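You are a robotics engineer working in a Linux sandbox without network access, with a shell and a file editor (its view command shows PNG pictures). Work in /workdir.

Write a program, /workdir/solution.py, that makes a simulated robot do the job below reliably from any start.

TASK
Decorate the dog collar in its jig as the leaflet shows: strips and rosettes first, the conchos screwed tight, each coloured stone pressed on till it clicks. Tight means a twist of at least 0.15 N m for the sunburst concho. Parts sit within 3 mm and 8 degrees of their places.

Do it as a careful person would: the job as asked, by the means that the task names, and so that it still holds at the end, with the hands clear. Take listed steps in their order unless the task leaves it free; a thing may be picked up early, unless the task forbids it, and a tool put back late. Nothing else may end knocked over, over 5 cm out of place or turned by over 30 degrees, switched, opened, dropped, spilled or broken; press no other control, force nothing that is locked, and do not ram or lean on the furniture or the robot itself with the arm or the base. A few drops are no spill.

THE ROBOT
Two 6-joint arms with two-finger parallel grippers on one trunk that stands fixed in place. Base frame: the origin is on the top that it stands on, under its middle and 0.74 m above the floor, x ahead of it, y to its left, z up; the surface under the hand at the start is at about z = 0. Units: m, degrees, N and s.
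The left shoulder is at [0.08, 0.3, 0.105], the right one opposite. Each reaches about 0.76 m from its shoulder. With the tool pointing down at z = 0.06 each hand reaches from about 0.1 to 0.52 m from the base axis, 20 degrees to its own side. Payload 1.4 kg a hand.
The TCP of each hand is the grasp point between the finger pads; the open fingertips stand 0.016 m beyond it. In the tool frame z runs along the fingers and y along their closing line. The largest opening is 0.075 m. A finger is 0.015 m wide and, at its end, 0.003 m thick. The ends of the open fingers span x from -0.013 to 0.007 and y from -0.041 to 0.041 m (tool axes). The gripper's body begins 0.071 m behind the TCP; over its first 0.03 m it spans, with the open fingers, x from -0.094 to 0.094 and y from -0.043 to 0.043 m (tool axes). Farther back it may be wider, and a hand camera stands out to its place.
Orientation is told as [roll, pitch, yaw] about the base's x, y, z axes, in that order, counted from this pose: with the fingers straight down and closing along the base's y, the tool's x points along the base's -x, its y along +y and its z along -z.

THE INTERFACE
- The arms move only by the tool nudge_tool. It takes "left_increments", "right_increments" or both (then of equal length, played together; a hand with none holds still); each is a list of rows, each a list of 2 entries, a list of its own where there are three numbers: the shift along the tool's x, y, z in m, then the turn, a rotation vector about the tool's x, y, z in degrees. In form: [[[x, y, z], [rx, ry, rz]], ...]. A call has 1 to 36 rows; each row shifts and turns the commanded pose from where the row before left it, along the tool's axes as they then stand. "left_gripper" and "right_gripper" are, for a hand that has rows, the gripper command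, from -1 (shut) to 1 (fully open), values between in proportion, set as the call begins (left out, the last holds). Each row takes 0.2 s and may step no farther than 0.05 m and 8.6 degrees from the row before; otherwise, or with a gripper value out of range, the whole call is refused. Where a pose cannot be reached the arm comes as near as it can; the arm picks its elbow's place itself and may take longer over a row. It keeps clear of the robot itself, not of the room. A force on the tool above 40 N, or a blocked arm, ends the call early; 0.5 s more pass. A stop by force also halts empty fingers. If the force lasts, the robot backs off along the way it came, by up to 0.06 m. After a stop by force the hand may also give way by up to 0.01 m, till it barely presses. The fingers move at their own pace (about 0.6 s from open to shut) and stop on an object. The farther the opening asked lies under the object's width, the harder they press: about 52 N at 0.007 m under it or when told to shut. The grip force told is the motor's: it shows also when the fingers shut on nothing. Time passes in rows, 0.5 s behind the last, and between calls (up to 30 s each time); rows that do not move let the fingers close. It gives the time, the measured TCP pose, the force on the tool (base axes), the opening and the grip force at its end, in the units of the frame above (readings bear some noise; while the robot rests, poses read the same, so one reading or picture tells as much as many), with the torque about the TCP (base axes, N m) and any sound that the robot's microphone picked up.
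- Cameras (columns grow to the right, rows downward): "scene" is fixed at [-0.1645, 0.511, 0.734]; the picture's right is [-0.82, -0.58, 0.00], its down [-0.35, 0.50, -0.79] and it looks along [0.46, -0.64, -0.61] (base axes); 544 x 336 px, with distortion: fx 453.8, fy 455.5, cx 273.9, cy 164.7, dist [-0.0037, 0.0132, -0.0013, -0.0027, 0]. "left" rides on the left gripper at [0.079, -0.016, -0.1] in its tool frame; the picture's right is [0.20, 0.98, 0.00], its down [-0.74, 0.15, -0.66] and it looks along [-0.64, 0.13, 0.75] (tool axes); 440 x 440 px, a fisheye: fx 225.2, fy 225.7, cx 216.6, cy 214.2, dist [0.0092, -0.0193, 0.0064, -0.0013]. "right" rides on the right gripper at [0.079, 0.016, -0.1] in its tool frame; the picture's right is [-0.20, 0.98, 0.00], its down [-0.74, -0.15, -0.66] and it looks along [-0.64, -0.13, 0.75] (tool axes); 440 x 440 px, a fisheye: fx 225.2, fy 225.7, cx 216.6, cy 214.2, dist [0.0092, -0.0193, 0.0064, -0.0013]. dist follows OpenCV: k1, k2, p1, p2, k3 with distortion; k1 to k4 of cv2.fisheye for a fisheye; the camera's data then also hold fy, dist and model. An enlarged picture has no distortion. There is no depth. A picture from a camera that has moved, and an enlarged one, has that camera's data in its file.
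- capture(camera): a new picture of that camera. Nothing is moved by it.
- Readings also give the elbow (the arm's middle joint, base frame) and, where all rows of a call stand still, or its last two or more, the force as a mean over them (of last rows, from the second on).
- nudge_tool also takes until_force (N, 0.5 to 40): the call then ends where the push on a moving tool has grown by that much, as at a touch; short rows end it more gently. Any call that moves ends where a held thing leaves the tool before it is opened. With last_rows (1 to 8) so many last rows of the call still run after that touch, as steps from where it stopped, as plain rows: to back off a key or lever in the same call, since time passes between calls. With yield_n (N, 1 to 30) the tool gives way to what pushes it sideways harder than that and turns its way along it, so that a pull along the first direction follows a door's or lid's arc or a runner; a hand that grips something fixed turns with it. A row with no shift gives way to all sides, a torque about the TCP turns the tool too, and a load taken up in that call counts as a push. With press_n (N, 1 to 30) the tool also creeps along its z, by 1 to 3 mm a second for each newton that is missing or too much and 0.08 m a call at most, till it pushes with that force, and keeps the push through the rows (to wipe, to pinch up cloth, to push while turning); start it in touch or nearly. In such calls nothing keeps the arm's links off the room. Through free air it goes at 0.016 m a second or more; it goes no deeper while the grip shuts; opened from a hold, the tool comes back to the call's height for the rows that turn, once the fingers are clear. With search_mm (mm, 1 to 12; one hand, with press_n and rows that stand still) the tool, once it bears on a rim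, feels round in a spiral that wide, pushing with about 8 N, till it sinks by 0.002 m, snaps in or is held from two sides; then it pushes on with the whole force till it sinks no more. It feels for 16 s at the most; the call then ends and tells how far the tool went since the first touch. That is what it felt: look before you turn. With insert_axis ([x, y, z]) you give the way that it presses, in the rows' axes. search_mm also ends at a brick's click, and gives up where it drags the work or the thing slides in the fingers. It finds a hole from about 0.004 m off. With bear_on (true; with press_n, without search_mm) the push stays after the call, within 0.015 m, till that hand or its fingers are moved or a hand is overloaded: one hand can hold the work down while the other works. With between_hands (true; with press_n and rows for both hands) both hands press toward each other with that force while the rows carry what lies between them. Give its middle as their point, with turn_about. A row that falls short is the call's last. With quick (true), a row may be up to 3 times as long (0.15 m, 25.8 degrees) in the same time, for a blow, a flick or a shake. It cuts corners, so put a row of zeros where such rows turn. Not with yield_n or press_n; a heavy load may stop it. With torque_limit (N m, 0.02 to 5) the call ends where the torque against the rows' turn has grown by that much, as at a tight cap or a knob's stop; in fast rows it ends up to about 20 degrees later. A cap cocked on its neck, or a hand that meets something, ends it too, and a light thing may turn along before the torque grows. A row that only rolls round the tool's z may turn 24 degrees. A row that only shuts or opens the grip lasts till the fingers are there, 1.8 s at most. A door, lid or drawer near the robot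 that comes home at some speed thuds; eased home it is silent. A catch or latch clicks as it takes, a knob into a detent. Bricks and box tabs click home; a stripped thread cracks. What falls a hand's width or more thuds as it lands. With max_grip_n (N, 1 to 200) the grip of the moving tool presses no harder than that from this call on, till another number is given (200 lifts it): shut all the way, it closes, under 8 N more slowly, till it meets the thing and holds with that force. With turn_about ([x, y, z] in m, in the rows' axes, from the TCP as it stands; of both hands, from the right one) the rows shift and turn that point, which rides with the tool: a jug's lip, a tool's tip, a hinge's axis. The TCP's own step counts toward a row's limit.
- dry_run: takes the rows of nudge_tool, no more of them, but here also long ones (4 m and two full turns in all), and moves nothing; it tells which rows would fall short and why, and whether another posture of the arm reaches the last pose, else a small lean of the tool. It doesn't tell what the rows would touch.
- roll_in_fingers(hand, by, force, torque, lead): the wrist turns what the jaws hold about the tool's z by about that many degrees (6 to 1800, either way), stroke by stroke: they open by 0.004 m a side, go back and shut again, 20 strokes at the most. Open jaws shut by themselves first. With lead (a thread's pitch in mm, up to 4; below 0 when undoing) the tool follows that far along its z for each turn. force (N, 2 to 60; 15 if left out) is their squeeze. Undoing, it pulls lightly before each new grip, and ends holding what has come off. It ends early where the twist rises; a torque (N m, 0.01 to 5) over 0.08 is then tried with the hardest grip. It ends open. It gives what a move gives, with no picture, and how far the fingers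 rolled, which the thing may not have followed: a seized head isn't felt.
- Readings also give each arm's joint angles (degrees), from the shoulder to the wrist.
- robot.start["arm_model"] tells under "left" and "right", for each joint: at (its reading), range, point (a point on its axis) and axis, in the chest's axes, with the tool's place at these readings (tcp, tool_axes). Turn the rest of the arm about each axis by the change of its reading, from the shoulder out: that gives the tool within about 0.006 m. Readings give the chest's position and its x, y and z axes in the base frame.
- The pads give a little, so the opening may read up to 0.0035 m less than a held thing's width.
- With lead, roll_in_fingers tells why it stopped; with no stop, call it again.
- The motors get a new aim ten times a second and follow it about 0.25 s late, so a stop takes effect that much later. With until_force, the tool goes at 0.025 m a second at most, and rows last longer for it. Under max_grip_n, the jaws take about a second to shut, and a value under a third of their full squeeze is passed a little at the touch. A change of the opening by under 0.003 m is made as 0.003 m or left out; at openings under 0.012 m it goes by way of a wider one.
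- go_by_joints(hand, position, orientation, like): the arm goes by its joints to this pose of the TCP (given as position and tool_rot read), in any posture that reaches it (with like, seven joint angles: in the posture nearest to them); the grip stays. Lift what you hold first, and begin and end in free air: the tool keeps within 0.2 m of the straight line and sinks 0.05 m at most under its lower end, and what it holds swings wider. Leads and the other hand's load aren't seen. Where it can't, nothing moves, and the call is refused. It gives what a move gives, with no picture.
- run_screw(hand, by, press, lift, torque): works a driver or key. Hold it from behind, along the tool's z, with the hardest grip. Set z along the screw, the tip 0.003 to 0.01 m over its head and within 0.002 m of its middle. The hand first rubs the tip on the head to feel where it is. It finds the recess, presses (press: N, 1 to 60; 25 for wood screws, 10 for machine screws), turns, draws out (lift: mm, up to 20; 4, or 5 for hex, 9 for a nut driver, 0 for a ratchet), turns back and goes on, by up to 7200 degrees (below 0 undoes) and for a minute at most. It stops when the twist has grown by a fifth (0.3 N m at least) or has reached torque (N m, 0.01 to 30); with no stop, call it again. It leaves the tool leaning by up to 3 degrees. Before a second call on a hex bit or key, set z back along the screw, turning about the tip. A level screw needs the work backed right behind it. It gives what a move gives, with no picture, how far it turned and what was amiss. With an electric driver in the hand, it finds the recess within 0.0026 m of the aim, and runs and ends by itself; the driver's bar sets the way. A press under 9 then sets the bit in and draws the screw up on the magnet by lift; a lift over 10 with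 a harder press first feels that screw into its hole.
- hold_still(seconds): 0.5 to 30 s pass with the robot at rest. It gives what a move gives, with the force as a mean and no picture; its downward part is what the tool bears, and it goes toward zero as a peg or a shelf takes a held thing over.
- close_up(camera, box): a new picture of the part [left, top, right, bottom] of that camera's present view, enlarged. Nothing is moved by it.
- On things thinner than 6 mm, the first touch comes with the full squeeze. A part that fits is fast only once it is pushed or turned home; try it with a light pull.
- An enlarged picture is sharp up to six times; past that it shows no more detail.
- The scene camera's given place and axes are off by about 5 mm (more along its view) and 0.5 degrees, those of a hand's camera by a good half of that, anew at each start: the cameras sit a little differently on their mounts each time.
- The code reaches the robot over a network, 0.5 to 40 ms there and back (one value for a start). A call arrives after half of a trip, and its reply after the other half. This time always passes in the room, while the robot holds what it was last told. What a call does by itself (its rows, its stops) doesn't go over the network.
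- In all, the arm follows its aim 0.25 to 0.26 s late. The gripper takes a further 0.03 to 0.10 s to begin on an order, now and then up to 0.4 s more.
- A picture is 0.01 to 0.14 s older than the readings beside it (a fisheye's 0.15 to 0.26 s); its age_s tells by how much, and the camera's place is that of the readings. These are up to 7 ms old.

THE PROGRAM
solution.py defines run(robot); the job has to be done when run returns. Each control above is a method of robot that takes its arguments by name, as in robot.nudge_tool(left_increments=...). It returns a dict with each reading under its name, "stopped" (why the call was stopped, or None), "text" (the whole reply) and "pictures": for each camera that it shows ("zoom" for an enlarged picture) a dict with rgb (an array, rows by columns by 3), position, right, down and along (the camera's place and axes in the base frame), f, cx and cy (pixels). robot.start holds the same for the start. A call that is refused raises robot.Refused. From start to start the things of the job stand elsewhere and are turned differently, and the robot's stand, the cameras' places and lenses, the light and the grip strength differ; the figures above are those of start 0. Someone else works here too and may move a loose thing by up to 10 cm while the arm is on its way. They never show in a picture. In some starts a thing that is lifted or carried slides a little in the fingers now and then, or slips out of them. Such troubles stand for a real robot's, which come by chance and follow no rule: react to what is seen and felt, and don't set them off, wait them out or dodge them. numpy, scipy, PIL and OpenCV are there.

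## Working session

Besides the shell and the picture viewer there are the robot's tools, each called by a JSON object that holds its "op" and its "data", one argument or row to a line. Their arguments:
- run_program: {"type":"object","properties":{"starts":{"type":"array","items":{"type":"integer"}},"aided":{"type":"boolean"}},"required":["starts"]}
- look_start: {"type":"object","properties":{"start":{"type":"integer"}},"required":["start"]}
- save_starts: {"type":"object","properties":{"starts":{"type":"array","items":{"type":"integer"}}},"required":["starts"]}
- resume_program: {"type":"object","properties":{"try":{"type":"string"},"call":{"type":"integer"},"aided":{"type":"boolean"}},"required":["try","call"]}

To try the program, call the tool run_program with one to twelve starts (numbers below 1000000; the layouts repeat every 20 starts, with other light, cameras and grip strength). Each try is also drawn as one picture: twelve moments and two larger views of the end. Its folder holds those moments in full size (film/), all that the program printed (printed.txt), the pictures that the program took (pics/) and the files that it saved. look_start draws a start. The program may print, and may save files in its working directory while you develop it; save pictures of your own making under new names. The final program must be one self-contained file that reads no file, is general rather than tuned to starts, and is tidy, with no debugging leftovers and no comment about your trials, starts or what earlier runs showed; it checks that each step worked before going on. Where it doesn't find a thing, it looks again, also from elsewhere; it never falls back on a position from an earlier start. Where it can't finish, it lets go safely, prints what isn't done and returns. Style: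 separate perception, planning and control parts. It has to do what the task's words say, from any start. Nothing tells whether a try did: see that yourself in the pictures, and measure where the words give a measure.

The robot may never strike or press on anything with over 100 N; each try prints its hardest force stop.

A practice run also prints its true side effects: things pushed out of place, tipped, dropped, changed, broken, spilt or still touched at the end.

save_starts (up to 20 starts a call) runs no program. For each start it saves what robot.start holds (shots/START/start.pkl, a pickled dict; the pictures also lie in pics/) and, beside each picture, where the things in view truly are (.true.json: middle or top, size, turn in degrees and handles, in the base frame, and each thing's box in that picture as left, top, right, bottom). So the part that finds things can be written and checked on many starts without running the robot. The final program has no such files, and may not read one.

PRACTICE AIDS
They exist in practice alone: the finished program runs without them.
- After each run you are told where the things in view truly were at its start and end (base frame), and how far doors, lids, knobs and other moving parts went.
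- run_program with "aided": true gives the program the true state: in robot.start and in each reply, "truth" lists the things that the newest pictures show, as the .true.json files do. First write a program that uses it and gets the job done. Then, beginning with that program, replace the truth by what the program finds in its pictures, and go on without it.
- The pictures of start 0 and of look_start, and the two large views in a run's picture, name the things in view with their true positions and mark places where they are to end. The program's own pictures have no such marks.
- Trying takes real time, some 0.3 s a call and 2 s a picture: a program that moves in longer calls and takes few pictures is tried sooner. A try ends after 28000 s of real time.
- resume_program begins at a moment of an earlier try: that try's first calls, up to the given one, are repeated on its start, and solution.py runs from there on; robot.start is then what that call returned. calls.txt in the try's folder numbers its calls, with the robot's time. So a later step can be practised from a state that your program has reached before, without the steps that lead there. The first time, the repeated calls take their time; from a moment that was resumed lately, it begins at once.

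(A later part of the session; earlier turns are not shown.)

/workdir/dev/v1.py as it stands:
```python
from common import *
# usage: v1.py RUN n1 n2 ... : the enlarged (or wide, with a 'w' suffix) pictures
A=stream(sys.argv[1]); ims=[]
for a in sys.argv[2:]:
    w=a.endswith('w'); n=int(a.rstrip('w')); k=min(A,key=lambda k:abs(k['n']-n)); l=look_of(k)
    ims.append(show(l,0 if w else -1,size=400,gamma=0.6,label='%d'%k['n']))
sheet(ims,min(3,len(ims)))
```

{"op": "run_program", "data": {
  "starts": [84,87,90,91,96,97,98,100,85,88,86,94],
  "aided": true
}}

```text
start 84: the program ran to its end; ended at 1797 s after 750 calls; force stops 0; side effects: none; picture: runs/024_start84/film.png
truly, at the start (base frame, m): leather overlay strip middle [0.397, 0.115, 0.018], turned -90.0 degrees; leather overlay strip middle [0.354, -0.151, 0.01], turned -97.0 degrees; leather rosette middle [0.325, 0.025, 0.018], turned -90.0 degrees; leather rosette middle [0.325, -0.265, 0.018], turned -90.0 degrees; leather rosette middle [0.325, 0.145, 0.018], turned -90.0 degrees; sunburst concho middle [0.275, 0.232, 0.005], turned 3.0 degrees; sunburst concho middle [0.455, -0.256, 0.005], turned -155.0 degrees; sunburst concho middle [0.451, -0.32, 0.005], turned -149.0 degrees; stone stud middle [0.36, -0.055, 0.014], turned 130.0 degrees; stone stud middle [0.444, 0.07, 0.006], turned 74.0 degrees; stone stud middle [0.451, 0.032, 0.006], turned -84.0 degrees; stone stud middle [0.434, -0.136, 0.006], turned -174.0 degrees; stone stud middle [0.343, 0.239, 0.006], turned -106.0 degrees; stone stud middle [0.152, -0.105, 0.006], turned -76.0 degrees; knurled pommel nut middle [0.365, 0.355, 0.011], turned 90.0 degrees; leather handle ring middle [0.29, 0.375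, 0.007], turned -90.0 degrees
truly, at the end (base frame, m): leather overlay strip middle [0.239, 0.078, 0.015], turned -90.0 degrees; leather overlay strip middle [0.239, -0.178, 0.015], turned -90.0 degrees; leather rosette middle [0.239, -0.104, 0.015], turned 179.0 degrees; leather rosette middle [0.24, -0.049, 0.015], turned 44.0 degrees; leather rosette middle [0.239, 0.005, 0.015], turned -110.0 degrees; sunburst concho middle [0.239, 0.004, 0.022], turned 25.0 degrees; sunburst concho middle [0.239, -0.104, 0.022], turned -71.0 degrees; sunburst concho middle [0.239, -0.05, 0.022], turned -72.0 degrees; stone stud middle [0.239, -0.21, 0.023], turned 131.0 degrees; stone stud middle [0.239, -0.178, 0.023], turned 73.0 degrees; stone stud middle [0.24, -0.145, 0.023], turned -114.0 degrees; stone stud middle [0.239, 0.046, 0.023], turned -173.0 degrees; stone stud middle [0.239, 0.078, 0.023], turned -106.0 degrees; leather handle ring middle [0.22, 0.385, 0.007], turned -90.0 degrees; tapered brass ferrule middle [0.225, 0.455, 0.008], turned -90.0 degrees; knurled pommel nut middle [0.365, 0.355, 0.011], turned 90.0 degrees
The collar is decorated.
calls 750 sim 1796.7 real 2222

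start 87: the program ran to its end; ended at 1348 s after 578 calls; force stops 0; side effects: none; picture: runs/024_start87/film.png
truly, at the start (base frame, m): leather overlay strip middle [0.335, 0.165, 0.018], turned -90.0 degrees; leather overlay strip middle [0.335, -0.073, 0.01], turned -92.0 degrees; leather rosette middle [0.275, 0.075, 0.018], turned -90.0 degrees; leather rosette middle [0.275, -0.215, 0.018], turned -90.0 degrees; leather rosette middle [0.275, 0.195, 0.018], turned -90.0 degrees; sunburst concho middle [0.187, 0.287, 0.005], turned 160.0 degrees; sunburst concho middle [0.256, -0.046, 0.013], turned 176.0 degrees; sunburst concho middle [0.236, -0.344, 0.005], turned -37.0 degrees; stone stud middle [0.399, -0.227, 0.006], turned 16.0 degrees; stone stud middle [0.393, 0.158, 0.006], turned 1.0 degrees; stone stud middle [0.378, -0.102, 0.006], turned 158.0 degrees; stone stud middle [0.401, 0.047, 0.006], turned -50.0 degrees; stone stud middle [0.243, 0.263, 0.006], turned 116.0 degrees; stone stud middle [0.256, -0.15, 0.014], turned -147.0 degrees; knurled pommel nut middle [0.315, 0.405, 0.011], turned 90.0 degrees; steel butt ring middle [0.32, 0.48, 0.005], turned -90.0 degrees
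truly, at the end (base frame, m): leather overlay strip middle [0.191, 0.128, 0.015], turned -90.0 degrees; leather overlay strip middle [0.19, -0.128, 0.015], turned -91.0 degrees; leather rosette middle [0.19, -0.054, 0.015], turned -135.0 degrees; leather rosette middle [0.19, 0.0, 0.015], turned -114.0 degrees; leather rosette middle [0.19, 0.054, 0.015], turned -111.0 degrees; sunburst concho middle [0.19, 0.0, 0.022], turned 150.0 degrees; sunburst concho middle [0.19, 0.054, 0.022], turned -20.0 degrees; sunburst concho middle [0.287, -0.303, 0.013], turned 164.0 degrees; stone stud middle [0.399, -0.227, 0.006], turned 16.0 degrees; stone stud middle [0.393, 0.158, 0.006], turned 1.0 degrees; stone stud middle [0.378, -0.102, 0.006], turned 158.0 degrees; stone stud middle [0.401, 0.047, 0.006], turned -50.0 degrees; stone stud middle [0.243, 0.263, 0.006], turned 116.0 degrees; stone stud middle [0.256, -0.15, 0.014], turned -147.0 degrees; leather handle ring middle [0.24, 0.425, 0.007], turned -90.0 degrees; knurled pommel nut middle [0.315, 0.405, 0.011], turned 90.0 degrees
Giving up: no silver concho was found within reach.
Not done: the silver concho -54 mm from the middle; the blue stone +160 mm from the middle; the red stone +128 mm from the middle; the white stone +96 mm from the middle; the white stone -96 mm from the middle; the red stone -128 mm from the middle; the blue stone -160 mm from the middle
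calls 578 sim 1347.8 real 1591

start 90: the program ran to its end; ended at 1972 s after 812 calls; force stops 0; side effects: none; picture: runs/024_start90/film.png
truly, at the start (base frame, m): leather overlay strip middle [0.336, 0.057, 0.018], turned -86.0 degrees; leather overlay strip middle [0.328, -0.201, 0.01], turned -91.0 degrees; leather rosette middle [0.275, -0.025, 0.018], turned -90.0 degrees; leather rosette middle [0.275, -0.315, 0.018], turned -90.0 degrees; leather rosette middle [0.275, 0.095, 0.018], turned -90.0 degrees; sunburst concho middle [0.261, -0.099, 0.013], turned 128.0 degrees; sunburst concho middle [0.276, -0.23, 0.013], turned -105.0 degrees; stone stud middle [0.377, 0.046, 0.006], turned 93.0 degrees; stone stud middle [0.301, 0.205, 0.006], turned -89.0 degrees; stone stud middle [0.124, -0.036, 0.006], turned -65.0 degrees; stone stud middle [0.408, -0.116, 0.006], turned -77.0 degrees; stone stud middle [0.412, -0.308, 0.006], turned -39.0 degrees; stone stud middle [0.397, -0.031, 0.006], turned 61.0 degrees; knurled pommel nut middle [0.315, 0.305, 0.011], turned 90.0 degrees; steel butt ring middle [0.32, 0.38, 0.005], turned -90.0 degrees; leather handle ring middle [0.24, 0.325, 0.007], turned -90.0 degrees
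truly, at the end (base frame, m): leather overlay strip middle [0.19, 0.027, 0.015], turned -90.0 degrees; leather overlay strip middle [0.19, -0.229, 0.015], turned -90.0 degrees; leather rosette middle [0.19, -0.155, 0.015], turned -136.0 degrees; leather rosette middle [0.19, -0.101, 0.015], turned -91.0 degrees; leather rosette middle [0.19, -0.047, 0.015], turned -68.0 degrees; sunburst concho middle [0.19, -0.047, 0.022], turned -30.0 degrees; sunburst concho middle [0.19, -0.101, 0.022], turned 2.0 degrees; sunburst concho middle [0.19, -0.155, 0.022], turned -180.0 degrees; stone stud middle [0.19, 0.059, 0.023], turned 93.0 degrees; stone stud middle [0.19, 0.027, 0.023], turned -89.0 degrees; stone stud middle [0.19, -0.005, 0.023], turned -63.0 degrees; stone stud middle [0.19, -0.197, 0.023], turned -63.0 degrees; stone stud middle [0.19, -0.229, 0.023], turned -41.0 degrees; stone stud middle [0.19, -0.261, 0.023], turned 61.0 degrees; steel butt ring middle [0.32, 0.38, 0.005], turned -90.0 degrees; knurled pommel nut middle [0.315, 0.305, 0.011], turned 90.0 degrees
The collar is decorated.
calls 812 sim 1972.2 real 2351

start 91: the program ran to its end; ended at 1646 s after 720 calls; force stops 0; side effects: none; picture: runs/024_start91/film.png
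truly, at the start (base frame, m): leather overlay strip middle [0.335, 0.165, 0.018], turned -90.0 degrees; leather overlay strip middle [0.335, -0.185, 0.018], turned -90.0 degrees; leather rosette middle [0.275, 0.075, 0.018], turned -90.0 degrees; leather rosette middle [0.275, -0.215, 0.018], turned -90.0 degrees; leather rosette middle [0.275, 0.195, 0.018], turned -90.0 degrees; sunburst concho middle [0.329, 0.057, 0.013], turned -19.0 degrees; sunburst concho middle [0.257, -0.349, 0.005], turned 88.0 degrees; sunburst concho middle [0.323, -0.044, 0.013], turned -93.0 degrees; stone stud middle [0.309, -0.324, 0.006], turned -66.0 degrees; stone stud middle [0.401, -0.196, 0.006], turned -164.0 degrees; stone stud middle [0.395, -0.002, 0.006], turned -179.0 degrees; stone stud middle [0.307, -0.109, 0.014], turned 4.0 degrees; stone stud middle [0.33, -0.283, 0.006], turned 6.0 degrees; stone stud middle [0.247, 0.242, 0.006], turned -12.0 degrees; knurled pommel nut middle [0.315, 0.405, 0.011], turned 90.0 degrees; steel butt ring middle [0.32, 0.48, 0.005], turned -90.0 degrees
truly, at the end (base frame, m): leather overlay strip middle [0.19, 0.127, 0.015], turned -90.0 degrees; leather overlay strip middle [0.189, -0.128, 0.015], turned -90.0 degrees; leather rosette middle [0.189, 0.054, 0.015], turned -91.0 degrees; leather rosette middle [0.189, 0.0, 0.015], turned -91.0 degrees; leather rosette middle [0.189, -0.054, 0.015], turned -133.0 degrees; sunburst concho middle [0.189, 0.054, 0.022], turned 45.0 degrees; sunburst concho middle [0.189, -0.054, 0.022], turned 174.0 degrees; sunburst concho middle [0.189, 0.0, 0.022], turned 68.0 degrees; stone stud middle [0.189, -0.16, 0.023], turned -65.0 degrees; stone stud middle [0.189, -0.128, 0.023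], turned -164.0 degrees; stone stud middle [0.189, -0.096, 0.023], turned -178.0 degrees; stone stud middle [0.189, 0.096, 0.023], turned 4.0 degrees; stone stud middle [0.189, 0.128, 0.023], turned 7.0 degrees; stone stud middle [0.189, 0.16, 0.023], turned -11.0 degrees; knurled pommel nut middle [0.315, 0.405, 0.011], turned 90.0 degrees; dog collar middle [0.189, -0.013, 0.015], turned -90.0 degrees
The collar is decorated.
calls 720 sim 1646.4 real 1981

start 96: the program ran to its end; ended at 2174 s after 878 calls; force stops 0; side effects: none; picture: runs/024_start96/film.png
truly, at the start (base frame, m): leather overlay strip middle [0.395, -0.014, 0.018], turned -87.0 degrees; leather overlay strip middle [0.376, -0.338, 0.018], turned -88.0 degrees; leather rosette middle [0.325, -0.075, 0.018], turned -90.0 degrees; leather rosette middle [0.325, -0.365, 0.018], turned -90.0 degrees; leather rosette middle [0.325, 0.045, 0.018], turned -90.0 degrees; sunburst concho middle [0.433, 0.11, 0.005], turned -132.0 degrees; sunburst concho middle [0.432, -0.302, 0.005], turned 37.0 degrees; sunburst concho middle [0.371, -0.145, 0.013], turned 51.0 degrees; stone stud middle [0.465, -0.367, 0.006], turned 10.0 degrees; stone stud middle [0.243, 0.15, 0.006], turned -42.0 degrees; stone stud middle [0.444, -0.112, 0.006], turned -34.0 degrees; stone stud middle [0.447, -0.002, 0.006], turned 54.0 degrees; stone stud middle [0.178, -0.226, 0.006], turned 9.0 degrees; stone stud middle [0.461, -0.217, 0.006], turned -180.0 degrees; knurled pommel nut middle [0.365, 0.255, 0.011], turned 90.0 degrees; steel butt ring middle [0.37, 0.33, 0.005], turned -90.0 degrees
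truly, at the end (base frame, m): leather overlay strip middle [0.24, -0.279, 0.015], turned -90.0 degrees; leather overlay strip middle [0.241, -0.023, 0.015], turned -90.0 degrees; leather rosette middle [0.24, -0.096, 0.015], turned -90.0 degrees; leather rosette middle [0.241, -0.151, 0.015], turned -90.0 degrees; leather rosette middle [0.24, -0.204, 0.015], turned -90.0 degrees; sunburst concho middle [0.24, -0.204, 0.022], turned -14.0 degrees; sunburst concho middle [0.241, -0.15, 0.022], turned -176.0 degrees; sunburst concho middle [0.241, -0.096, 0.022], turned -132.0 degrees; stone stud middle [0.24, -0.31, 0.023], turned 11.0 degrees; stone stud middle [0.241, -0.022, 0.023], turned -43.0 degrees; stone stud middle [0.241, -0.054, 0.023], turned -35.0 degrees; stone stud middle [0.24, -0.246, 0.023], turned 56.0 degrees; stone stud middle [0.24, -0.278, 0.023], turned 12.0 degrees; stone stud middle [0.24, 0.009, 0.023], turned -179.0 degrees; tapered brass ferrule middle [0.225, 0.355, 0.008], turned -90.0 degrees; leather handle ring middle [0.3, 0.345, 0.007], turned -90.0 degrees
The collar is decorated.
calls 878 sim 2174.0 real 2684

start 97: the program ran to its end; ended at 1782 s after 754 calls; force stops 0; side effects: none; picture: runs/024_start97/film.png
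truly, at the start (base frame, m): leather overlay strip middle [0.382, 0.213, 0.018], turned -95.0 degrees; leather overlay strip middle [0.339, -0.082, 0.01], turned -86.0 degrees; leather rosette middle [0.325, 0.125, 0.018], turned -90.0 degrees; leather rosette middle [0.325, -0.165, 0.018], turned -90.0 degrees; leather rosette middle [0.325, 0.245, 0.018], turned -90.0 degrees; sunburst concho middle [0.316, 0.354, 0.005], turned -163.0 degrees; sunburst concho middle [0.45, -0.063, 0.005], turned -178.0 degrees; sunburst concho middle [0.447, -0.155, 0.005], turned 65.0 degrees; stone stud middle [0.364, -0.232, 0.006], turned 67.0 degrees; stone stud middle [0.456, 0.077, 0.006], turned 140.0 degrees; stone stud middle [0.181, -0.104, 0.006], turned 125.0 degrees; stone stud middle [0.339, 0.304, 0.006], turned -174.0 degrees; stone stud middle [0.376, 0.099, 0.014], turned 2.0 degrees; stone stud middle [0.451, 0.018, 0.006], turned -89.0 degrees; knurled pommel nut middle [0.365, 0.455, 0.011], turned 90.0 degrees; leather handle ring middle [0.29, 0.475, 0.007], turned -90.0 degrees
truly, at the end (base frame, m): leather overlay strip middle [0.239, 0.179, 0.015], turned -90.0 degrees; leather overlay strip middle [0.24, -0.078, 0.015], turned -90.0 degrees; leather rosette middle [0.24, 0.105, 0.015], turned -47.0 degrees; leather rosette middle [0.239, 0.051, 0.015], turned -81.0 degrees; leather rosette middle [0.239, -0.003, 0.015], turned -135.0 degrees; sunburst concho middle [0.239, 0.105, 0.022], turned -74.0 degrees; sunburst concho middle [0.239, -0.003, 0.022], turned -87.0 degrees; sunburst concho middle [0.239, 0.051, 0.022], turned 133.0 degrees; stone stud middle [0.239, -0.109, 0.023], turned 68.0 degrees; stone stud middle [0.239, -0.077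, 0.023], turned 142.0 degrees; stone stud middle [0.239, -0.045, 0.023], turned 125.0 degrees; stone stud middle [0.239, 0.147, 0.023], turned -175.0 degrees; stone stud middle [0.239, 0.179, 0.023], turned 0.0 degrees; stone stud middle [0.239, 0.211, 0.023], turned -89.0 degrees; leather handle ring middle [0.22, 0.485, 0.007], turned -90.0 degrees; leather handle ring middle [0.3, 0.545, 0.007], turned -90.0 degrees
The collar is decorated.
calls 754 sim 1782.4 real 2147

start 98: the program ran to its end; ended at 1888 s after 797 calls; force stops 0; side effects: none; picture: runs/024_start98/film.png
truly, at the start (base frame, m): leather overlay strip middle [0.38, 0.169, 0.018], turned -89.0 degrees; leather overlay strip middle [0.387, -0.188, 0.018], turned -92.0 degrees; leather rosette middle [0.325, 0.075, 0.018], turned -90.0 degrees; leather rosette middle [0.325, -0.215, 0.018], turned -90.0 degrees; leather rosette middle [0.325, 0.195, 0.018], turned -90.0 degrees; sunburst concho middle [0.449, 0.13, 0.005], turned -103.0 degrees; sunburst concho middle [0.346, -0.101, 0.013], turned -104.0 degrees; sunburst concho middle [0.448, -0.196, 0.005], turned 71.0 degrees; stone stud middle [0.294, -0.312, 0.006], turned 56.0 degrees; stone stud middle [0.159, -0.043, 0.006], turned -137.0 degrees; stone stud middle [0.371, 0.083, 0.014], turned 9.0 degrees; stone stud middle [0.361, 0.028, 0.014], turned -126.0 degrees; stone stud middle [0.44, -0.013, 0.006], turned 175.0 degrees; stone stud middle [0.454, 0.028, 0.006], turned 84.0 degrees; knurled pommel nut middle [0.365, 0.405, 0.011], turned 90.0 degrees; leather handle ring middle [0.29, 0.425, 0.007], turned -90.0 degrees
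truly, at the end (base frame, m): leather overlay strip middle [0.239, 0.127, 0.015], turned -90.0 degrees; leather overlay strip middle [0.239, -0.129, 0.015], turned -90.0 degrees; leather rosette middle [0.239, 0.053, 0.015], turned -40.0 degrees; leather rosette middle [0.239, -0.001, 0.015], turned -89.0 degrees; leather rosette middle [0.239, -0.055, 0.015], turned -135.0 degrees; sunburst concho middle [0.239, -0.055, 0.022], turned -61.0 degrees; sunburst concho middle [0.239, 0.053, 0.022], turned 57.0 degrees; sunburst concho middle [0.239, -0.001, 0.022], turned 148.0 degrees; stone stud middle [0.239, 0.159, 0.023], turned 58.0 degrees; stone stud middle [0.239, 0.127, 0.023], turned -159.0 degrees; stone stud middle [0.239, 0.095, 0.023], turned 10.0 degrees; stone stud middle [0.239, -0.097, 0.023], turned -127.0 degrees; stone stud middle [0.239, -0.129, 0.023], turned 172.0 degrees; stone stud middle [0.239, -0.161, 0.023], turned 41.0 degrees; leather handle ring middle [0.29, 0.425, 0.007], turned -90.0 degrees; leather handle ring middle [0.22, 0.435, 0.007], turned -90.0 degrees
The collar is decorated.
calls 796 sim 1888.3 real 2388

start 100: the program ran to its end; ended at 1872 s after 786 calls; force stops 0; side effects: none; picture: runs/024_start100/film.png
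truly, at the start (base frame, m): leather overlay strip middle [0.34, 0.042, 0.018], turned -87.0 degrees; leather overlay strip middle [0.346, -0.282, 0.018], turned -90.0 degrees; leather rosette middle [0.275, -0.025, 0.018], turned -90.0 degrees; leather rosette middle [0.275, -0.315, 0.018], turned -90.0 degrees; leather rosette middle [0.275, 0.095, 0.018], turned -90.0 degrees; sunburst concho middle [0.257, 0.239, 0.005], turned 98.0 degrees; sunburst concho middle [0.235, -0.425, 0.005], turned -144.0 degrees; sunburst concho middle [0.255, -0.162, 0.013], turned 159.0 degrees; stone stud middle [0.309, -0.374, 0.006], turned -79.0 degrees; stone stud middle [0.384, -0.301, 0.006], turned -111.0 degrees; stone stud middle [0.285, -0.231, 0.014], turned -171.0 degrees; stone stud middle [0.398, -0.194, 0.006], turned -45.0 degrees; stone stud middle [0.39, -0.012, 0.006], turned 142.0 degrees; stone stud middle [0.315, 0.143, 0.01], turned 160.0 degrees; knurled pommel nut middle [0.315, 0.305, 0.011], turned 90.0 degrees; steel butt ring middle [0.32, 0.38, 0.005], turned -90.0 degrees
truly, at the end (base frame, m): leather overlay strip middle [0.189, -0.229, 0.015], turned -90.0 degrees; leather overlay strip middle [0.189, 0.026, 0.015], turned -90.0 degrees; leather rosette middle [0.19, -0.047, 0.015], turned -90.0 degrees; leather rosette middle [0.189, -0.101, 0.015], turned -90.0 degrees; leather rosette middle [0.19, -0.156, 0.015], turned -135.0 degrees; sunburst concho middle [0.189, -0.155, 0.022], turned -40.0 degrees; sunburst concho middle [0.189, -0.101, 0.022], turned 28.0 degrees; sunburst concho middle [0.189, -0.047, 0.022], turned -15.0 degrees; stone stud middle [0.189, 0.059, 0.023], turned -81.0 degrees; stone stud middle [0.189, 0.027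, 0.023], turned -109.0 degrees; stone stud middle [0.189, -0.005, 0.023], turned -169.0 degrees; stone stud middle [0.189, -0.197, 0.023], turned -44.0 degrees; stone stud middle [0.189, -0.229, 0.023], turned 143.0 degrees; stone stud middle [0.189, -0.261, 0.023], turned 108.0 degrees; leather handle ring middle [0.25, 0.395, 0.007], turned -90.0 degrees; leather handle ring middle [0.24, 0.325, 0.007], turned -90.0 degrees
The collar is decorated.
calls 786 sim 1872.4 real 2251

start 85: the program ran to its end; ended at 2316 s after 1019 calls; force stops 0; side effects: none; picture: runs/024_start85/film.png
truly, at the start (base frame, m): leather overlay strip middle [0.335, -0.035, 0.018], turned -90.0 degrees; leather overlay strip middle [0.325, -0.384, 0.018], turned -85.0 degrees; leather rosette middle [0.275, -0.125, 0.018], turned -90.0 degrees; leather rosette middle [0.275, -0.415, 0.018], turned -90.0 degrees; leather rosette middle [0.275, -0.005, 0.018], turned -90.0 degrees; sunburst concho middle [0.318, -0.18, 0.013], turned 116.0 degrees; sunburst concho middle [0.248, -0.473, 0.005], turned -84.0 degrees; sunburst concho middle [0.406, -0.281, 0.005], turned 155.0 degrees; stone stud middle [0.281, -0.233, 0.014], turned -134.0 degrees; stone stud middle [0.369, -0.206, 0.01], turned 28.0 degrees; stone stud middle [0.406, -0.215, 0.006], turned -4.0 degrees; stone stud middle [0.241, -0.245, 0.006], turned -144.0 degrees; stone stud middle [0.413, -0.113, 0.006], turned -177.0 degrees; stone stud middle [0.357, -0.485, 0.006], turned 59.0 degrees; steel butt ring middle [0.32, 0.28, 0.005], turned -90.0 degrees; knurled pommel nut middle [0.315, 0.205, 0.011], turned 90.0 degrees
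truly, at the end (base frame, m): leather overlay strip middle [0.189, -0.329, 0.015], turned -90.0 degrees; leather overlay strip middle [0.19, -0.073, 0.015], turned -90.0 degrees; leather rosette middle [0.19, -0.147, 0.015], turned -102.0 degrees; leather rosette middle [0.19, -0.201, 0.015], turned -113.0 degrees; leather rosette middle [0.189, -0.255, 0.015], turned -90.0 degrees; sunburst concho middle [0.19, -0.147, 0.022], turned -61.0 degrees; sunburst concho middle [0.19, -0.255, 0.022], turned -169.0 degrees; sunburst concho middle [0.19, -0.201, 0.022], turned 88.0 degrees; stone stud middle [0.19, -0.041, 0.023], turned -121.0 degrees; stone stud middle [0.19, -0.329, 0.023], turned 24.0 degrees; stone stud middle [0.19, -0.105, 0.023], turned -1.0 degrees; stone stud middle [0.19, -0.297, 0.023], turned 172.0 degrees; stone stud middle [0.19, -0.073, 0.023], turned -176.0 degrees; stone stud middle [0.189, -0.361, 0.023], turned 59.0 degrees; leather handle ring middle [0.25, 0.295, 0.007], turned -90.0 degrees; leather handle ring middle [0.24, 0.225, 0.007], turned -90.0 degrees
The collar is decorated.
calls 1019 sim 2315.9 real 2776

start 88: the program ran to its end; ended at 2339 s after 941 calls; force stops 0; side effects: none; picture: runs/024_start88/film.png
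truly, at the start (base frame, m): leather overlay strip middle [0.337, 0.062, 0.018], turned -86.0 degrees; leather overlay strip middle [0.337, -0.283, 0.018], turned -87.0 degrees; leather rosette middle [0.275, -0.025, 0.018], turned -90.0 degrees; leather rosette middle [0.275, -0.315, 0.018], turned -90.0 degrees; leather rosette middle [0.275, 0.095, 0.018], turned -90.0 degrees; sunburst concho middle [0.137, 0.187, 0.005], turned -102.0 degrees; sunburst concho middle [0.398, -0.281, 0.005], turned 53.0 degrees; sunburst concho middle [0.295, -0.43, 0.005], turned -9.0 degrees; stone stud middle [0.407, -0.067, 0.006], turned 59.0 degrees; stone stud middle [0.392, -0.126, 0.006], turned -86.0 degrees; stone stud middle [0.296, -0.188, 0.014], turned 171.0 degrees; stone stud middle [0.315, -0.11, 0.014], turned -177.0 degrees; stone stud middle [0.404, 0.016, 0.006], turned -138.0 degrees; stone stud middle [0.236, -0.118, 0.006], turned 113.0 degrees; knurled pommel nut middle [0.315, 0.305, 0.011], turned 90.0 degrees; steel butt ring middle [0.32, 0.38, 0.005], turned -90.0 degrees
truly, at the end (base frame, m): leather overlay strip middle [0.19, 0.028, 0.015], turned -90.0 degrees; leather overlay strip middle [0.189, -0.228, 0.015], turned -90.0 degrees; leather rosette middle [0.19, -0.046, 0.015], turned -69.0 degrees; leather rosette middle [0.19, -0.1, 0.015], turned -91.0 degrees; leather rosette middle [0.19, -0.154, 0.015], turned -68.0 degrees; sunburst concho middle [0.19, -0.046, 0.022], turned -76.0 degrees; sunburst concho middle [0.19, -0.1, 0.022], turned -151.0 degrees; sunburst concho middle [0.19, -0.154, 0.022], turned 134.0 degrees; stone stud middle [0.19, -0.26, 0.023], turned 59.0 degrees; stone stud middle [0.19, 0.028, 0.023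], turned -85.0 degrees; stone stud middle [0.19, -0.196, 0.023], turned 170.0 degrees; stone stud middle [0.19, -0.004, 0.023], turned -171.0 degrees; stone stud middle [0.19, -0.228, 0.023], turned -137.0 degrees; stone stud middle [0.19, 0.06, 0.023], turned 112.0 degrees; leather handle ring middle [0.25, 0.395, 0.007], turned -90.0 degrees; leather handle ring middle [0.24, 0.325, 0.007], turned -90.0 degrees
The collar is decorated.
calls 941 sim 2339.1 real 2834

start 86: the program ran to its end; ended at 842 s after 381 calls; force stops 0; side effects: none; picture: runs/024_start86/film.png
truly, at the start (base frame, m): leather overlay strip middle [0.375, 0.209, 0.018], turned -86.0 degrees; leather overlay strip middle [0.357, -0.07, 0.01], turned -99.0 degrees; leather rosette middle [0.325, 0.125, 0.018], turned -90.0 degrees; leather rosette middle [0.325, -0.165, 0.018], turned -90.0 degrees; leather rosette middle [0.325, 0.245, 0.018], turned -90.0 degrees; sunburst concho middle [0.431, 0.223, 0.005], turned -69.0 degrees; sunburst concho middle [0.292, -0.091, 0.01], turned 27.0 degrees; sunburst concho middle [0.359, -0.235, 0.005], turned -131.0 degrees; stone stud middle [0.433, -0.09, 0.006], turned 35.0 degrees; stone stud middle [0.395, 0.038, 0.014], turned -136.0 degrees; stone stud middle [0.284, 0.079, 0.006], turned -84.0 degrees; stone stud middle [0.408, -0.281, 0.006], turned -11.0 degrees; stone stud middle [0.376, 0.096, 0.014], turned -102.0 degrees; stone stud middle [0.452, -0.026, 0.006], turned 7.0 degrees; knurled pommel nut middle [0.365, 0.455, 0.011], turned 90.0 degrees; leather handle ring middle [0.29, 0.475, 0.007], turned -90.0 degrees
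truly, at the end (base frame, m): leather overlay strip middle [0.256, 0.181, 0.017], turned -90.0 degrees; leather overlay strip middle [0.239, 0.178, 0.017], turned -90.0 degrees; leather rosette middle [0.325, 0.125, 0.018], turned -90.0 degrees; leather rosette middle [0.325, -0.165, 0.018], turned -90.0 degrees; leather rosette middle [0.325, 0.245, 0.018], turned -90.0 degrees; sunburst concho middle [0.431, 0.223, 0.005], turned -69.0 degrees; sunburst concho middle [0.292, -0.091, 0.01], turned 27.0 degrees; sunburst concho middle [0.359, -0.235, 0.005], turned -131.0 degrees; stone stud middle [0.433, -0.09, 0.006], turned 35.0 degrees; stone stud middle [0.395, 0.038, 0.014], turned -136.0 degrees; stone stud middle [0.284, 0.079, 0.006], turned -84.0 degrees; stone stud middle [0.408, -0.281, 0.006], turned -11.0 degrees; stone stud middle [0.376, 0.096, 0.014], turned -102.0 degrees; stone stud middle [0.452, -0.026, 0.006], turned 7.0 degrees; leather handle ring middle [0.29, 0.475, 0.007], turned -90.0 degrees; leather handle ring middle [0.22, 0.485, 0.007], turned -90.0 degrees
Giving up: no black strip was found within reach.
Not done: the black strip -128 mm from the middle; the teal rosette +54 mm from the middle; the red rosette +0 mm from the middle; the teal rosette -54 mm from the middle; the silver concho +54 mm from the middle; the silver concho +0 mm from the middle; the silver concho -54 mm from the middle; the blue stone +160 mm from the middle; the red stone +128 mm from the middle; the white stone +96 mm f
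calls 381 sim 841.8 real 983

start 94: the program ran to its end; ended at 2298 s after 936 calls; force stops 0; side effects: none; picture: runs/024_start94/film.png
truly, at the start (base frame, m): leather overlay strip middle [0.385, 0.115, 0.018], turned -90.0 degrees; leather overlay strip middle [0.349, -0.149, 0.01], turned -84.0 degrees; leather rosette middle [0.325, 0.025, 0.018], turned -90.0 degrees; leather rosette middle [0.325, -0.265, 0.018], turned -90.0 degrees; leather rosette middle [0.325, 0.145, 0.018], turned -90.0 degrees; sunburst concho middle [0.334, -0.318, 0.009], turned -118.0 degrees; sunburst concho middle [0.436, -0.208, 0.005], turned 48.0 degrees; stone stud middle [0.405, -0.389, 0.006], turned -86.0 degrees; stone stud middle [0.286, -0.185, 0.006], turned -161.0 degrees; stone stud middle [0.447, -0.117, 0.006], turned -177.0 degrees; stone stud middle [0.442, -0.013, 0.006], turned 130.0 degrees; stone stud middle [0.462, 0.08, 0.006], turned -101.0 degrees; stone stud middle [0.405, 0.193, 0.01], turned 123.0 degrees; knurled pommel nut middle [0.365, 0.355, 0.011], turned 90.0 degrees; leather handle ring middle [0.29, 0.375, 0.007], turned -90.0 degrees; steel butt ring middle [0.37, 0.43, 0.005], turned -90.0 degrees
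truly, at the end (base frame, m): leather overlay strip middle [0.239, 0.078, 0.015], turned -90.0 degrees; leather overlay strip middle [0.239, -0.178, 0.015], turned -90.0 degrees; leather rosette middle [0.24, -0.104, 0.015], turned -115.0 degrees; leather rosette middle [0.24, -0.049, 0.015], turned -89.0 degrees; leather rosette middle [0.24, 0.004, 0.015], turned -47.0 degrees; sunburst concho middle [0.24, 0.005, 0.022], turned -94.0 degrees; sunburst concho middle [0.24, -0.103, 0.022], turned -110.0 degrees; sunburst concho middle [0.24, -0.049, 0.022], turned -148.0 degrees; stone stud middle [0.24, 0.111, 0.023], turned -88.0 degrees; stone stud middle [0.24, 0.079, 0.023], turned -163.0 degrees; stone stud middle [0.24, 0.047, 0.023], turned -178.0 degrees; stone stud middle [0.24, -0.145, 0.023], turned 129.0 degrees; stone stud middle [0.24, -0.177, 0.023], turned 5.0 degrees; stone stud middle [0.24, -0.209, 0.023], turned 37.0 degrees; leather handle ring middle [0.29, 0.375, 0.007], turned -90.0 degrees; knurled pommel nut middle [0.365, 0.355, 0.011], turned 90.0 degrees
The collar is decorated.
calls 935 sim 2298.4 real 2716
```

```bash
cd /workdir; for r in runs/024_*; do echo "== $r"; grep -E "TROUBLE|STOPPED" $r/verbose.txt | cut -c1-110 | awk '{printf "%s; ", $0} END {print ""}' | sed 's/TROUBLE //g'; done
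```

```text
== runs/024_start100

== runs/024_start84

== runs/024_start85

== runs/024_start86
67 STOPPED stopped in row 8 (left hand): the held thing left the tool; the commanded pose is now the measured ; 67 the left hand was stopped: stopped in row 8 (left hand): the held thing left the tool; the commande; 102 the strip doesn't sit yet; 131 STOPPED stopped in row 14 (left hand): the held thing left the tool; the commanded pose is now the measure; 131 the left hand was stopped: stopped in row 14 (left hand): the held thing left the tool; the comman; 167 the strip doesn't sit yet; 211 STOPPED stopped in row 11 (left hand): the held thing left the tool; the commanded pose is now the measure; 211 the left hand was stopped: stopped in row 11 (left hand): the held thing left the tool; the comman; 232 STOPPED stopped in row 5 (left hand): the held thing left the tool; the commanded pose is now the measured; 232 the left hand was stopped: stopped in row 5 (left hand): the held thing left the tool; the command; 
== runs/024_start87
460 STOPPED stopped in row 13 (right hand): the held thing left the tool; the commanded pose is now the measur; 460 the right hand was stopped: stopped in row 13 (right hand): the held thing left the tool; the comm; 484 the concho isn't in the fingers as it was; 
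== runs/024_start88
174 the strip didn't find its pin; 294 the fingers didn't get down beside the rosette; 
== runs/024_start90
183 STOPPED stopped in row 9 (right hand): the held thing left the tool; the commanded pose is now the measure; 183 the right hand was stopped: stopped in row 9 (right hand): the held thing left the tool; the comma; 
== runs/024_start91

== runs/024_start94
437 STOPPED stopped in row 5 (right hand): the held thing left the tool; the commanded pose is now the measure; 437 the right hand was stopped: stopped in row 5 (right hand): the held thing left the tool; the comma; 461 the fingers didn't get down beside the concho; 475 the concho doesn't lie as it seemed to; 505 STOPPED stopped in row 9 (right hand): the held thing left the tool; the commanded pose is now the measure; 505 the right hand was stopped: stopped in row 9 (right hand): the held thing left the tool; the comma; 535 the concho isn't in the fingers as it was; 
== runs/024_start96
178 the fingers didn't get down beside the rosette; 453 the concho doesn't lie as it seemed to; 477 the fingers didn't get down beside the concho; 508 the fingers missed the concho; 
== runs/024_start97

== runs/024_start98
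459 the concho doesn't sit yet; 
```

```bash
cd /workdir && awk '$1>=48 && $1<=150' runs/024_start86/verbose.txt | grep -v "  look" | cut -c1-150
```

```text
49   travel l 3 [ 35.0 240.0 150.0] [ 0 -3  0] err [ 1.5  1.6 -0.5]
51   travel l 3 [ 35.0  80.0 150.0] [ 0 -3  0] err [-1.4  1.1  0.3]
53 SURVEY 14 mount 0.71
53 GRASP strip 0.128 ('left', 'black strip [136.1 152.3  16.0] t0', '[136.1 152.3  32.0] [-86   0   0]', 0.0357, 1.2) 0.1s
54   travel l 3 [136.1 152.3  57.0] [-86   0   0] err [-0.4 -0.8  5.8]
57   refresh True black strip [135.8 154.0  16.0] t0
57 GRASP strip 0.128 ('left', 'black strip [135.8 154.0  16.0] t0', '[135.8 154.0  32.0] [-86   0   0]', 0.0357, 0.5) 0.1s
59   settle [-0.3  0.6 -0.8  0.0  0.1 -0.0] F [ 0.5 -0.3  0.5] q [-9, 16, 9, -1, -9, -10] [5, -12, -2, -2, 8, 5]
61   discover strip [135.8 154.0] black strip [135.4 157.7  16.0] t0 0.87
61   refresh True black strip [135.4 157.7  16.0] t0
63   glide [-0.9  0.7  0.2  0.2  0.1  0.1] F [-0.1 -0.4 -0.3] q [-5, 4, 12, 15, 2, -1] [5, -12, -2, -2, 8, 5]
65   shut 15 0.0259 9.3
67 STOPPED stopped in row 8 (left hand): the held thing left the tool; the commanded pose is now the measured one time: 91.0
67 TROUBLE the left hand was stopped: stopped in row 8 (left hand): the held thing left the tool; the commanded pose is now the measured one
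67 PRINT the black strip +128 mm from the middle: the left hand was stopped: stopped in row 8 (left hand): the held thing left the tool; the commanded
71   JUMP l [-1.4  1.1 -3.9]
73   discover strip [  6.5 133.9] black strip [  5.0 130.0  19.8] t22 0.60
73 GRASP strip 0.128 ('left', 'black strip [ 117.7 -119.6    8.0] t0', '[ 117.9 -118.0   24.8] [-99  -6   0]', 0.0357, 7.7) 2.4s
74   travel l 3 [ 117.9 -118.0   49.8] [-99  -6   0] err [3.0 1.0 5.9]
77   refresh True black strip [ 117.3 -120.9    8.0] t0
77 GRASP strip 0.128 ('left', 'black strip [ 117.3 -120.9    8.0] t0', '[ 117.6 -119.3   24.8] [-99  -6   0]', 0.0357, 6.9) 2.2s
79   settle [-1.1  1.0 -1.2  0.3  0.3 -0.0] F [-0.8  0.9  0.3] q [0, 6, 42, 8, -11, -6] [2, -2, -32, 1, 9, 6]
81   refresh True black strip [ 117.3 -120.9    8.0] t0
83   glide [-0.1 -0.3  2.3 -0.1 -0.2 -0.1] F [-1.3  3.3 -1.4] q [6, -17, 14, 18, 4, -7] [2, -2, -32, 1, 9, 6]
84   glide [ 1.1 -0.4  3.4 -0.3 -0.4  0.1] F [ 1.0  0.9 -0.1] q [-5, -29, 8, 7, 5, 3] [2, -2, -32, 1, 9, 6]
86   shut 15 0.0255 11.5
88   travel l 3 [ -0.0 128.9  54.0] [-90  -6   0] err [0.1 0.1 2.7]
90   held firm 0.77 [-0.1 -0.0  1.1  0.5  0.3 -0.1] [ 0.8 -0.0 17.9]
90   collar [-0.1 -0.3  0.5  0.1 -0.1 -0.0] 0.91
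90   PART at [-0.9 -0.0 38.1] tilt 0.8
92   settle [ 0.5 -0.5  0.6 -0.2 -0.2  0.0] F [ 0.5  0.8 -1.4] q [5, -1, 16, -7, -5, 5] [-4, -8, -17, 1, 5, -2]
94   held firm 0.82 [-0.2 -0.0  0.2 -0.0 -0.6  0.1] [ 0.6 -0.1 18.0]
94   collar [-0.1 -0.4  0.4  0.0 -0.2 -0.1] 0.86
94   PART at [ 0.8 -0.2 25.3] tilt 0.8
96   glide [ 0.6 -0.5  2.9  0.0 -0.3 -0.1] F [-0.9 -0.3  1.6] q [24, -22, -26, 48, 22, 11] [-4, -8, -17, 1, 5, -2]
98   held firm 0.74 [ 0.1  0.0 -0.2 -0.2 -0.3 -0.1] [ 0.7 -0.0 17.8]
98   collar [-0.1  0.3  0.3 -0.2  0.1 -0.2] 0.56
98   PART at [ 0.8 -1.0 17.9] tilt 0.8
102   collar [-0.1  0.4  0.6  0.0  0.5 -0.2] 0.50
102   on strip None 0.84
102 TROUBLE the strip doesn't sit yet
102 PRINT the black strip +128 mm from the middle: the strip doesn't sit yet; trying again
106   JUMP l [-1.4  0.7 -3.5]
108   discover stone [132.0 134.0] None 0.19
108 GRASP strip 0.128 ('left', 'black strip [ -0.1 128.4  14.9] t0', '[ -0.1 128.4  31.3] [-90   0   0]', 0.0317, 4.1) 1.6s
109   travel l 1 [ -0.1 128.4  56.3] [-90   0   0] err [ 0.4 -1.5  3.9]
112   refresh True black strip [  0.4 127.7  16.9] t11
112 GRASP strip 0.128 ('left', 'black strip [  0.4 127.7  16.9] t11', '[ -1.3 127.7  32.5] [-90   0   6]', 0.0317, 6.5) 2.7s
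114   settle [-0.6  1.1  0.4  0.2  0.1  0.2] F [-0.2  0.6  0.3] q [1, 2, 16, 22, 6, 13] [-3, -6, -15, -5, 0, -6]
116   refresh True black strip [  0.4 127.7  16.8] t11
118   glide [ 0.3  0.0  2.0 -0.3 -0.0  0.1] F [-0.4  1.2  1.7] q [-14, -29, -7, 40, -15, 0] [-3, -6, -15, -5, 0, -6]
119   glide [ 0.4 -0.5  3.9 -0.1 -0.2 -0.1] F [-0.8  1.3  2.4] q [15, -38, -40, 84, 14, 6] [-3, -6, -15, -5, 0, -6]
120   glide [ 1.5 -1.4  1.4 -0.4 -0.3 -0.0] F [-0.9  1.0  0.7] q [2, -8, -10, -5, 0, 5] [-3, -6, -15, -5, 0, -6]
122   shut 15 0.0259 9.6
124   travel l 1 [  0.2 127.1  54.1] [-90   0   0] err [-1.1  1.8 -1.2]
126   held firm 0.82 [-0.5 -0.1  1.5 -2.4 -0.2  0.0] [ 0.8 -0.0 17.8]
126   collar [ 0.1  0.7  0.1 -0.4  0.3 -0.2] 0.89
126   PART at [-0.7  0.4 35.1] tilt 2.8
128   settle [-0.3 -0.6  0.1  0.1  0.1 -0.2] F [-0.1 -0.4 -0.2] q [16, 15, 2, 7, 3, -4] [-5, -9, -7, -3, -3, 4]
130   held firm 0.81 [-0.2  0.0  0.3  0.0 -0.2 -0.0] [ 0.6 -0.0 18.1]
130   collar [ 0.1  0.7  0.2 -0.3  0.3 -0.1] 0.56
130   PART at [ 0.1 -0.1 24.1] tilt 0.9
131 STOPPED stopped in row 14 (left hand): the held thing left the tool; the commanded pose is now the measured one time: 257.0
131 TROUBLE the left hand was stopped: stopped in row 14 (left hand): the held thing left the tool; the commanded pose is now the measured one
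131 PRINT the black strip +128 mm from the middle: the left hand was stopped: stopped in row 14 (left hand): the held thing left the tool; the command
135   JUMP l [-1.6  1.3 -3.7]
137   discover strip [  3.1 139.6] black strip [ -0.6 128.3  16.9] t10 0.75
137 GRASP strip 0.128 ('left', 'black strip [ -0.6 128.3  16.9] t10', '[ -2.3 128.3  32.8] [-90   0   6]', 0.0317, 6.4) 2.5s
138   travel l 1 [ -2.3 128.3  57.8] [-90   0   6] err [ 0.0 -0.4 -0.3]
141   refresh True black strip [ -0.9 129.1  16.9] t10
142   refresh True silver concho [186.9 174.4  11.0] t179
142 GRASP strip 0.128 ('left', 'black strip [ -0.9 129.1  16.9] t10', '[ -2.6 129.1  32.7] [-90   0   6]', 0.0317, 7.0) 3.5s
144   settle [ 0.2  0.1  0.1  0.0 -0.1  0.1] F [-0.7  0.6  0.1] q [2, 8, 4, -5, 8, 8] [-2, -10, -3, 3, -2, 0]
146   refresh True black strip [ -0.9 129.2  17.0] t10
148   glide [ 0.6  0.2  1.6  0.0 -0.3  0.1] F [-0.4  1.6  0.4] q [4, -13, -14, 21, 25, 5] [-2, -10, -3, 3, -2, 0]
149   glide [ 0.5 -0.1  3.0 -0.1 -0.3  0.1] F [-1.2  1.5  2.3] q [6, -30, -35, 53, 18, 8] [-2, -10, -3, 3, -2, 0]
```

```bash
cd /workdir/dev && python3 v1.py 024_start86 61 73w 73 90 102 112 137 170 215;  awk '$1>=150 && $1<=260' ../runs/024_start86/verbose.txt | grep -v -E "  look|PRINT|collar|settle|STOPPED" | cut -c1-130
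```

```text
151   shut 15 0.0255 14.1
153   travel l 1 [  0.3 128.4  53.2] [-90   0   0] err [-0.4  1.6 -1.0]
155   held firm 0.78 [-0.2 -0.1  1.7 -2.4 -0.2  0.0] [ 0.3 -0.0 17.4]
155   PART at [ 0.7 -0.4 34.7] tilt 3.1
159   held firm 0.77 [-0.1  0.0  0.3 -0.3 -0.1  0.0] [ 0.2 -0.0 17.7]
159   PART at [-0.3  1.1 23.2] tilt 0.3
161   glide [ 0.3  0.0  3.7  0.1 -0.3  0.1] F [-0.5 -0.1  2.0] q [9, -28, -32, 72, 25, 7] [5, -12, -17, 1, 5, 19]
163   held firm 0.73 [-0.1  0.0  0.2  0.1 -0.2 -0.0] [ 0.0  0.0 17.9]
163   PART at [-0.1  0.2 18.1] tilt 0.4
167   on strip None 0.82
167 TROUBLE the strip doesn't sit yet
171   JUMP l [-0.9  1.1 -3.6]
172 GRASP strip 0.128 ('left', 'black strip [ -0.5 128.8  14.5] t0', '[ -0.5 128.8  31.3] [-90   0   0]', 0.0317, 4.8) 4.1s
173   travel l 1 [ -0.5 128.8  56.3] [-90   0   0] err [-0.4 -1.5  0.0]
176   refresh True black strip [ -0.6 129.5  17.0] t11
177   refresh True silver concho [187.8 172.8  11.0] t180
177 GRASP strip 0.128 ('left', 'black strip [ -0.6 129.5  17.0] t11', '[ -2.3 129.5  32.6] [-90   0   6]', 0.0317, 7.3) 2.5s
181   refresh True black strip [ -0.6 129.5  17.0] t11
183   glide [ 1.0 -0.9  1.7 -0.2 -0.3  0.1] F [-0.7 -0.8  0.8] q [3, -14, -14, 2, 15, 4] [0, -6, -11, 4, -5, 7]
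184   glide [ 1.0 -1.0  3.2 -0.3 -0.4  0.1] F [-0.9  1.3  3.1] q [5, -41, -30, 30, 15, 6] [0, -6, -11, 4, -5, 7]
185   glide [ 0.1 -0.9  1.2 -0.2 -0.0  0.1] F [-0.2  0.0  0.2] q [3, -6, -13, 13, -7, 6] [0, -6, -11, 4, -5, 7]
187   shut 15 0.0255 11.5
189   travel l 1 [ -0.2 128.0  53.5] [-90  -1   0] err [-1.0  1.2 -1.0]
191   held firm 0.82 [-0.7 -0.1  0.7 -0.3 -0.5 -0.0] [ 0.5 -0.1 16.9]
191   PART at [-0.3  0.2 35.7] tilt 0.9
195   held firm 0.81 [-0.1  0.0  0.2 -0.2 -0.1  0.0] [ 0.4 -0.0 17.1]
195   PART at [-0.7  0.5 24.5] tilt 0.8
197   glide [ 0.2 -0.7  3.8 -0.3 -0.4  0.0] F [-1.4  0.3  3.8] q [9, -51, -36, 58, 10, 13] [3, -12, -2, -3, -5, 2]
199   held firm 0.78 [ 0.0  0.0 -0.1  0.1 -0.6  0.0] [ 0.4 -0.0 16.9]
199   PART at [ 0.3 -0.7 18.6] tilt 1.2
201   glide [-0.4 -0.5 -0.4  0.0  0.1 -0.0] F [ 0.0  0.1 -0.7] q [8, 22, 3, -1, -2, 8] [3, -12, -2, -3, -5, 2]
204   held firm 0.81 [-0.1 -0.0  0.2 -0.2  0.1 -0.0] [ 0.3 -0.0 17.2]
204   PART at [ 0.1 -0.0 23.8] tilt 0.5
206   glide [-0.3  1.4  5.7  0.3 -0.0  0.2] F [0.1 0.9 3.9] q [-8, -41, -77, 152, 33, 11] [2, -13, -5, 2, -9, 1]
208   held firm 0.81 [-0.0  0.0 -0.4  0.0 -0.8  0.1] [ 0.2 -0.0 16.8]
208   PART at [-0.4  1.8 21.2] tilt 0.7
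210   glide [-0.1  0.0  0.3 -0.1  0.1  0.0] F [-0.2 -1.2 -0.7] q [-9, 8, 1, 7, -5, -8] [2, -13, -5, 2, -9, 1]
211 TROUBLE the left hand was stopped: stopped in row 11 (left hand): the held thing left the tool; the commanded pose is now the 
215   JUMP l [-1.1  1.4 -3.7]
217   discover strip [  2.3 139.5] black strip [  0.2 129.1  17.1] t11 0.71
217 GRASP strip 0.128 ('left', 'black strip [  0.2 129.1  17.1] t11', '[ -1.5 129.1  32.7] [-91   0   6]', 0.0317, 6.5) 2.1s
218   travel l 1 [ -1.5 129.1  57.7] [-91   0   6] err [-0.3 -1.0  0.2]
221   refresh True black strip [ -0.1 128.9  17.1] t11
222   refresh True silver concho [187.6 172.8  11.0] t180
222 GRASP strip 0.128 ('left', 'black strip [ -0.1 128.9  17.1] t11', '[ -1.8 128.8  32.6] [-91   0   6]', 0.0317, 7.4) 2.4s
225   refresh True black strip [ -0.0 128.7  17.0] t11
227   glide [-0.2  0.0  2.2  0.1  0.1  0.1] F [-0.4 -0.3  1.2] q [2, -1, -36, 63, 14, 3] [0, -10, -7, 3, -14, 6]
228   glide [ 0.1  0.1  4.0 -0.1 -0.2  0.1] F [ 0.1 -0.4  2.2] q [2, -48, -42, 80, 22, 2] [0, -10, -7, 3, -14, 6]
229   glide [ 0.1 -0.7  1.1 -0.2  0.2  0.1] F [-0.7 -0.4  0.5] q [-11, 8, -25, 26, -15, -9] [0, -10, -7, 3, -14, 6]
231   shut 15 0.0255 13.4
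232 TROUBLE the left hand was stopped: stopped in row 5 (left hand): the held thing left the tool; the commanded pose is now the m
236   JUMP l [-1.2  1.3 -3.8]
238   refresh True silver concho [187.2 173.4  11.0] t179
239   discover strip [  4.1 138.7] black strip [ -0.8 129.1  17.1] t10 0.74
239 GRASP strip 0.128 ('left', 'black strip [ -0.8 129.1  17.1] t10', '[ -2.5 129.1  32.9] [-90   0   6]', 0.0317, 6.4) 1.9s
240   travel l 1 [ -2.5 129.1  57.9] [-90   0   6] err [ 0.9 -0.3  1.5]
243   refresh True black strip [ -0.9 129.6  17.1] t11
244   refresh True silver concho [187.3 173.4  11.0] t179
244 GRASP strip 0.128 ('left', 'black strip [ -0.9 129.6  17.1] t11', '[ -2.6 129.6  32.7] [-90   0   6]', 0.0317, 7.7) 2.3s
248   refresh True black strip [ -1.0 129.6  17.0] t11
250   glide [ 0.7 -0.2  2.0 -0.2 -0.1  0.3] F [-0.7 -1.1  1.5] q [-8, -16, -29, 33, 8, 15] [-9, -5, -6, 2, -14, 1]
251   glide [ 0.8  0.0  3.8 -0.1 -0.4  0.1] F [-0.3 -0.8  3.2] q [9, -49, -40, 63, 36, 10] [-9, -5, -6, 2, -14, 1]
252   glide [ 0.8 -1.1  0.9 -0.4 -0.2  0.2] F [-1.0 -0.2  1.3] q [2, -12, -7, -14, 1, 15] [-9, -5, -6, 2, -14, 1]
254   shut 15 0.0255 13.7
256   travel l 1 [ -0.4 127.8  53.5] [-90  -1   0] err [-0.5  0.6  0.0]
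258   held firm 0.84 [ 0.1 -0.1  1.4 -3.7 -0.2  0.0] [ 1.3 -0.0 17.6]
258   PART at [ 0.1 -0.6 35.7] tilt 5.1
```

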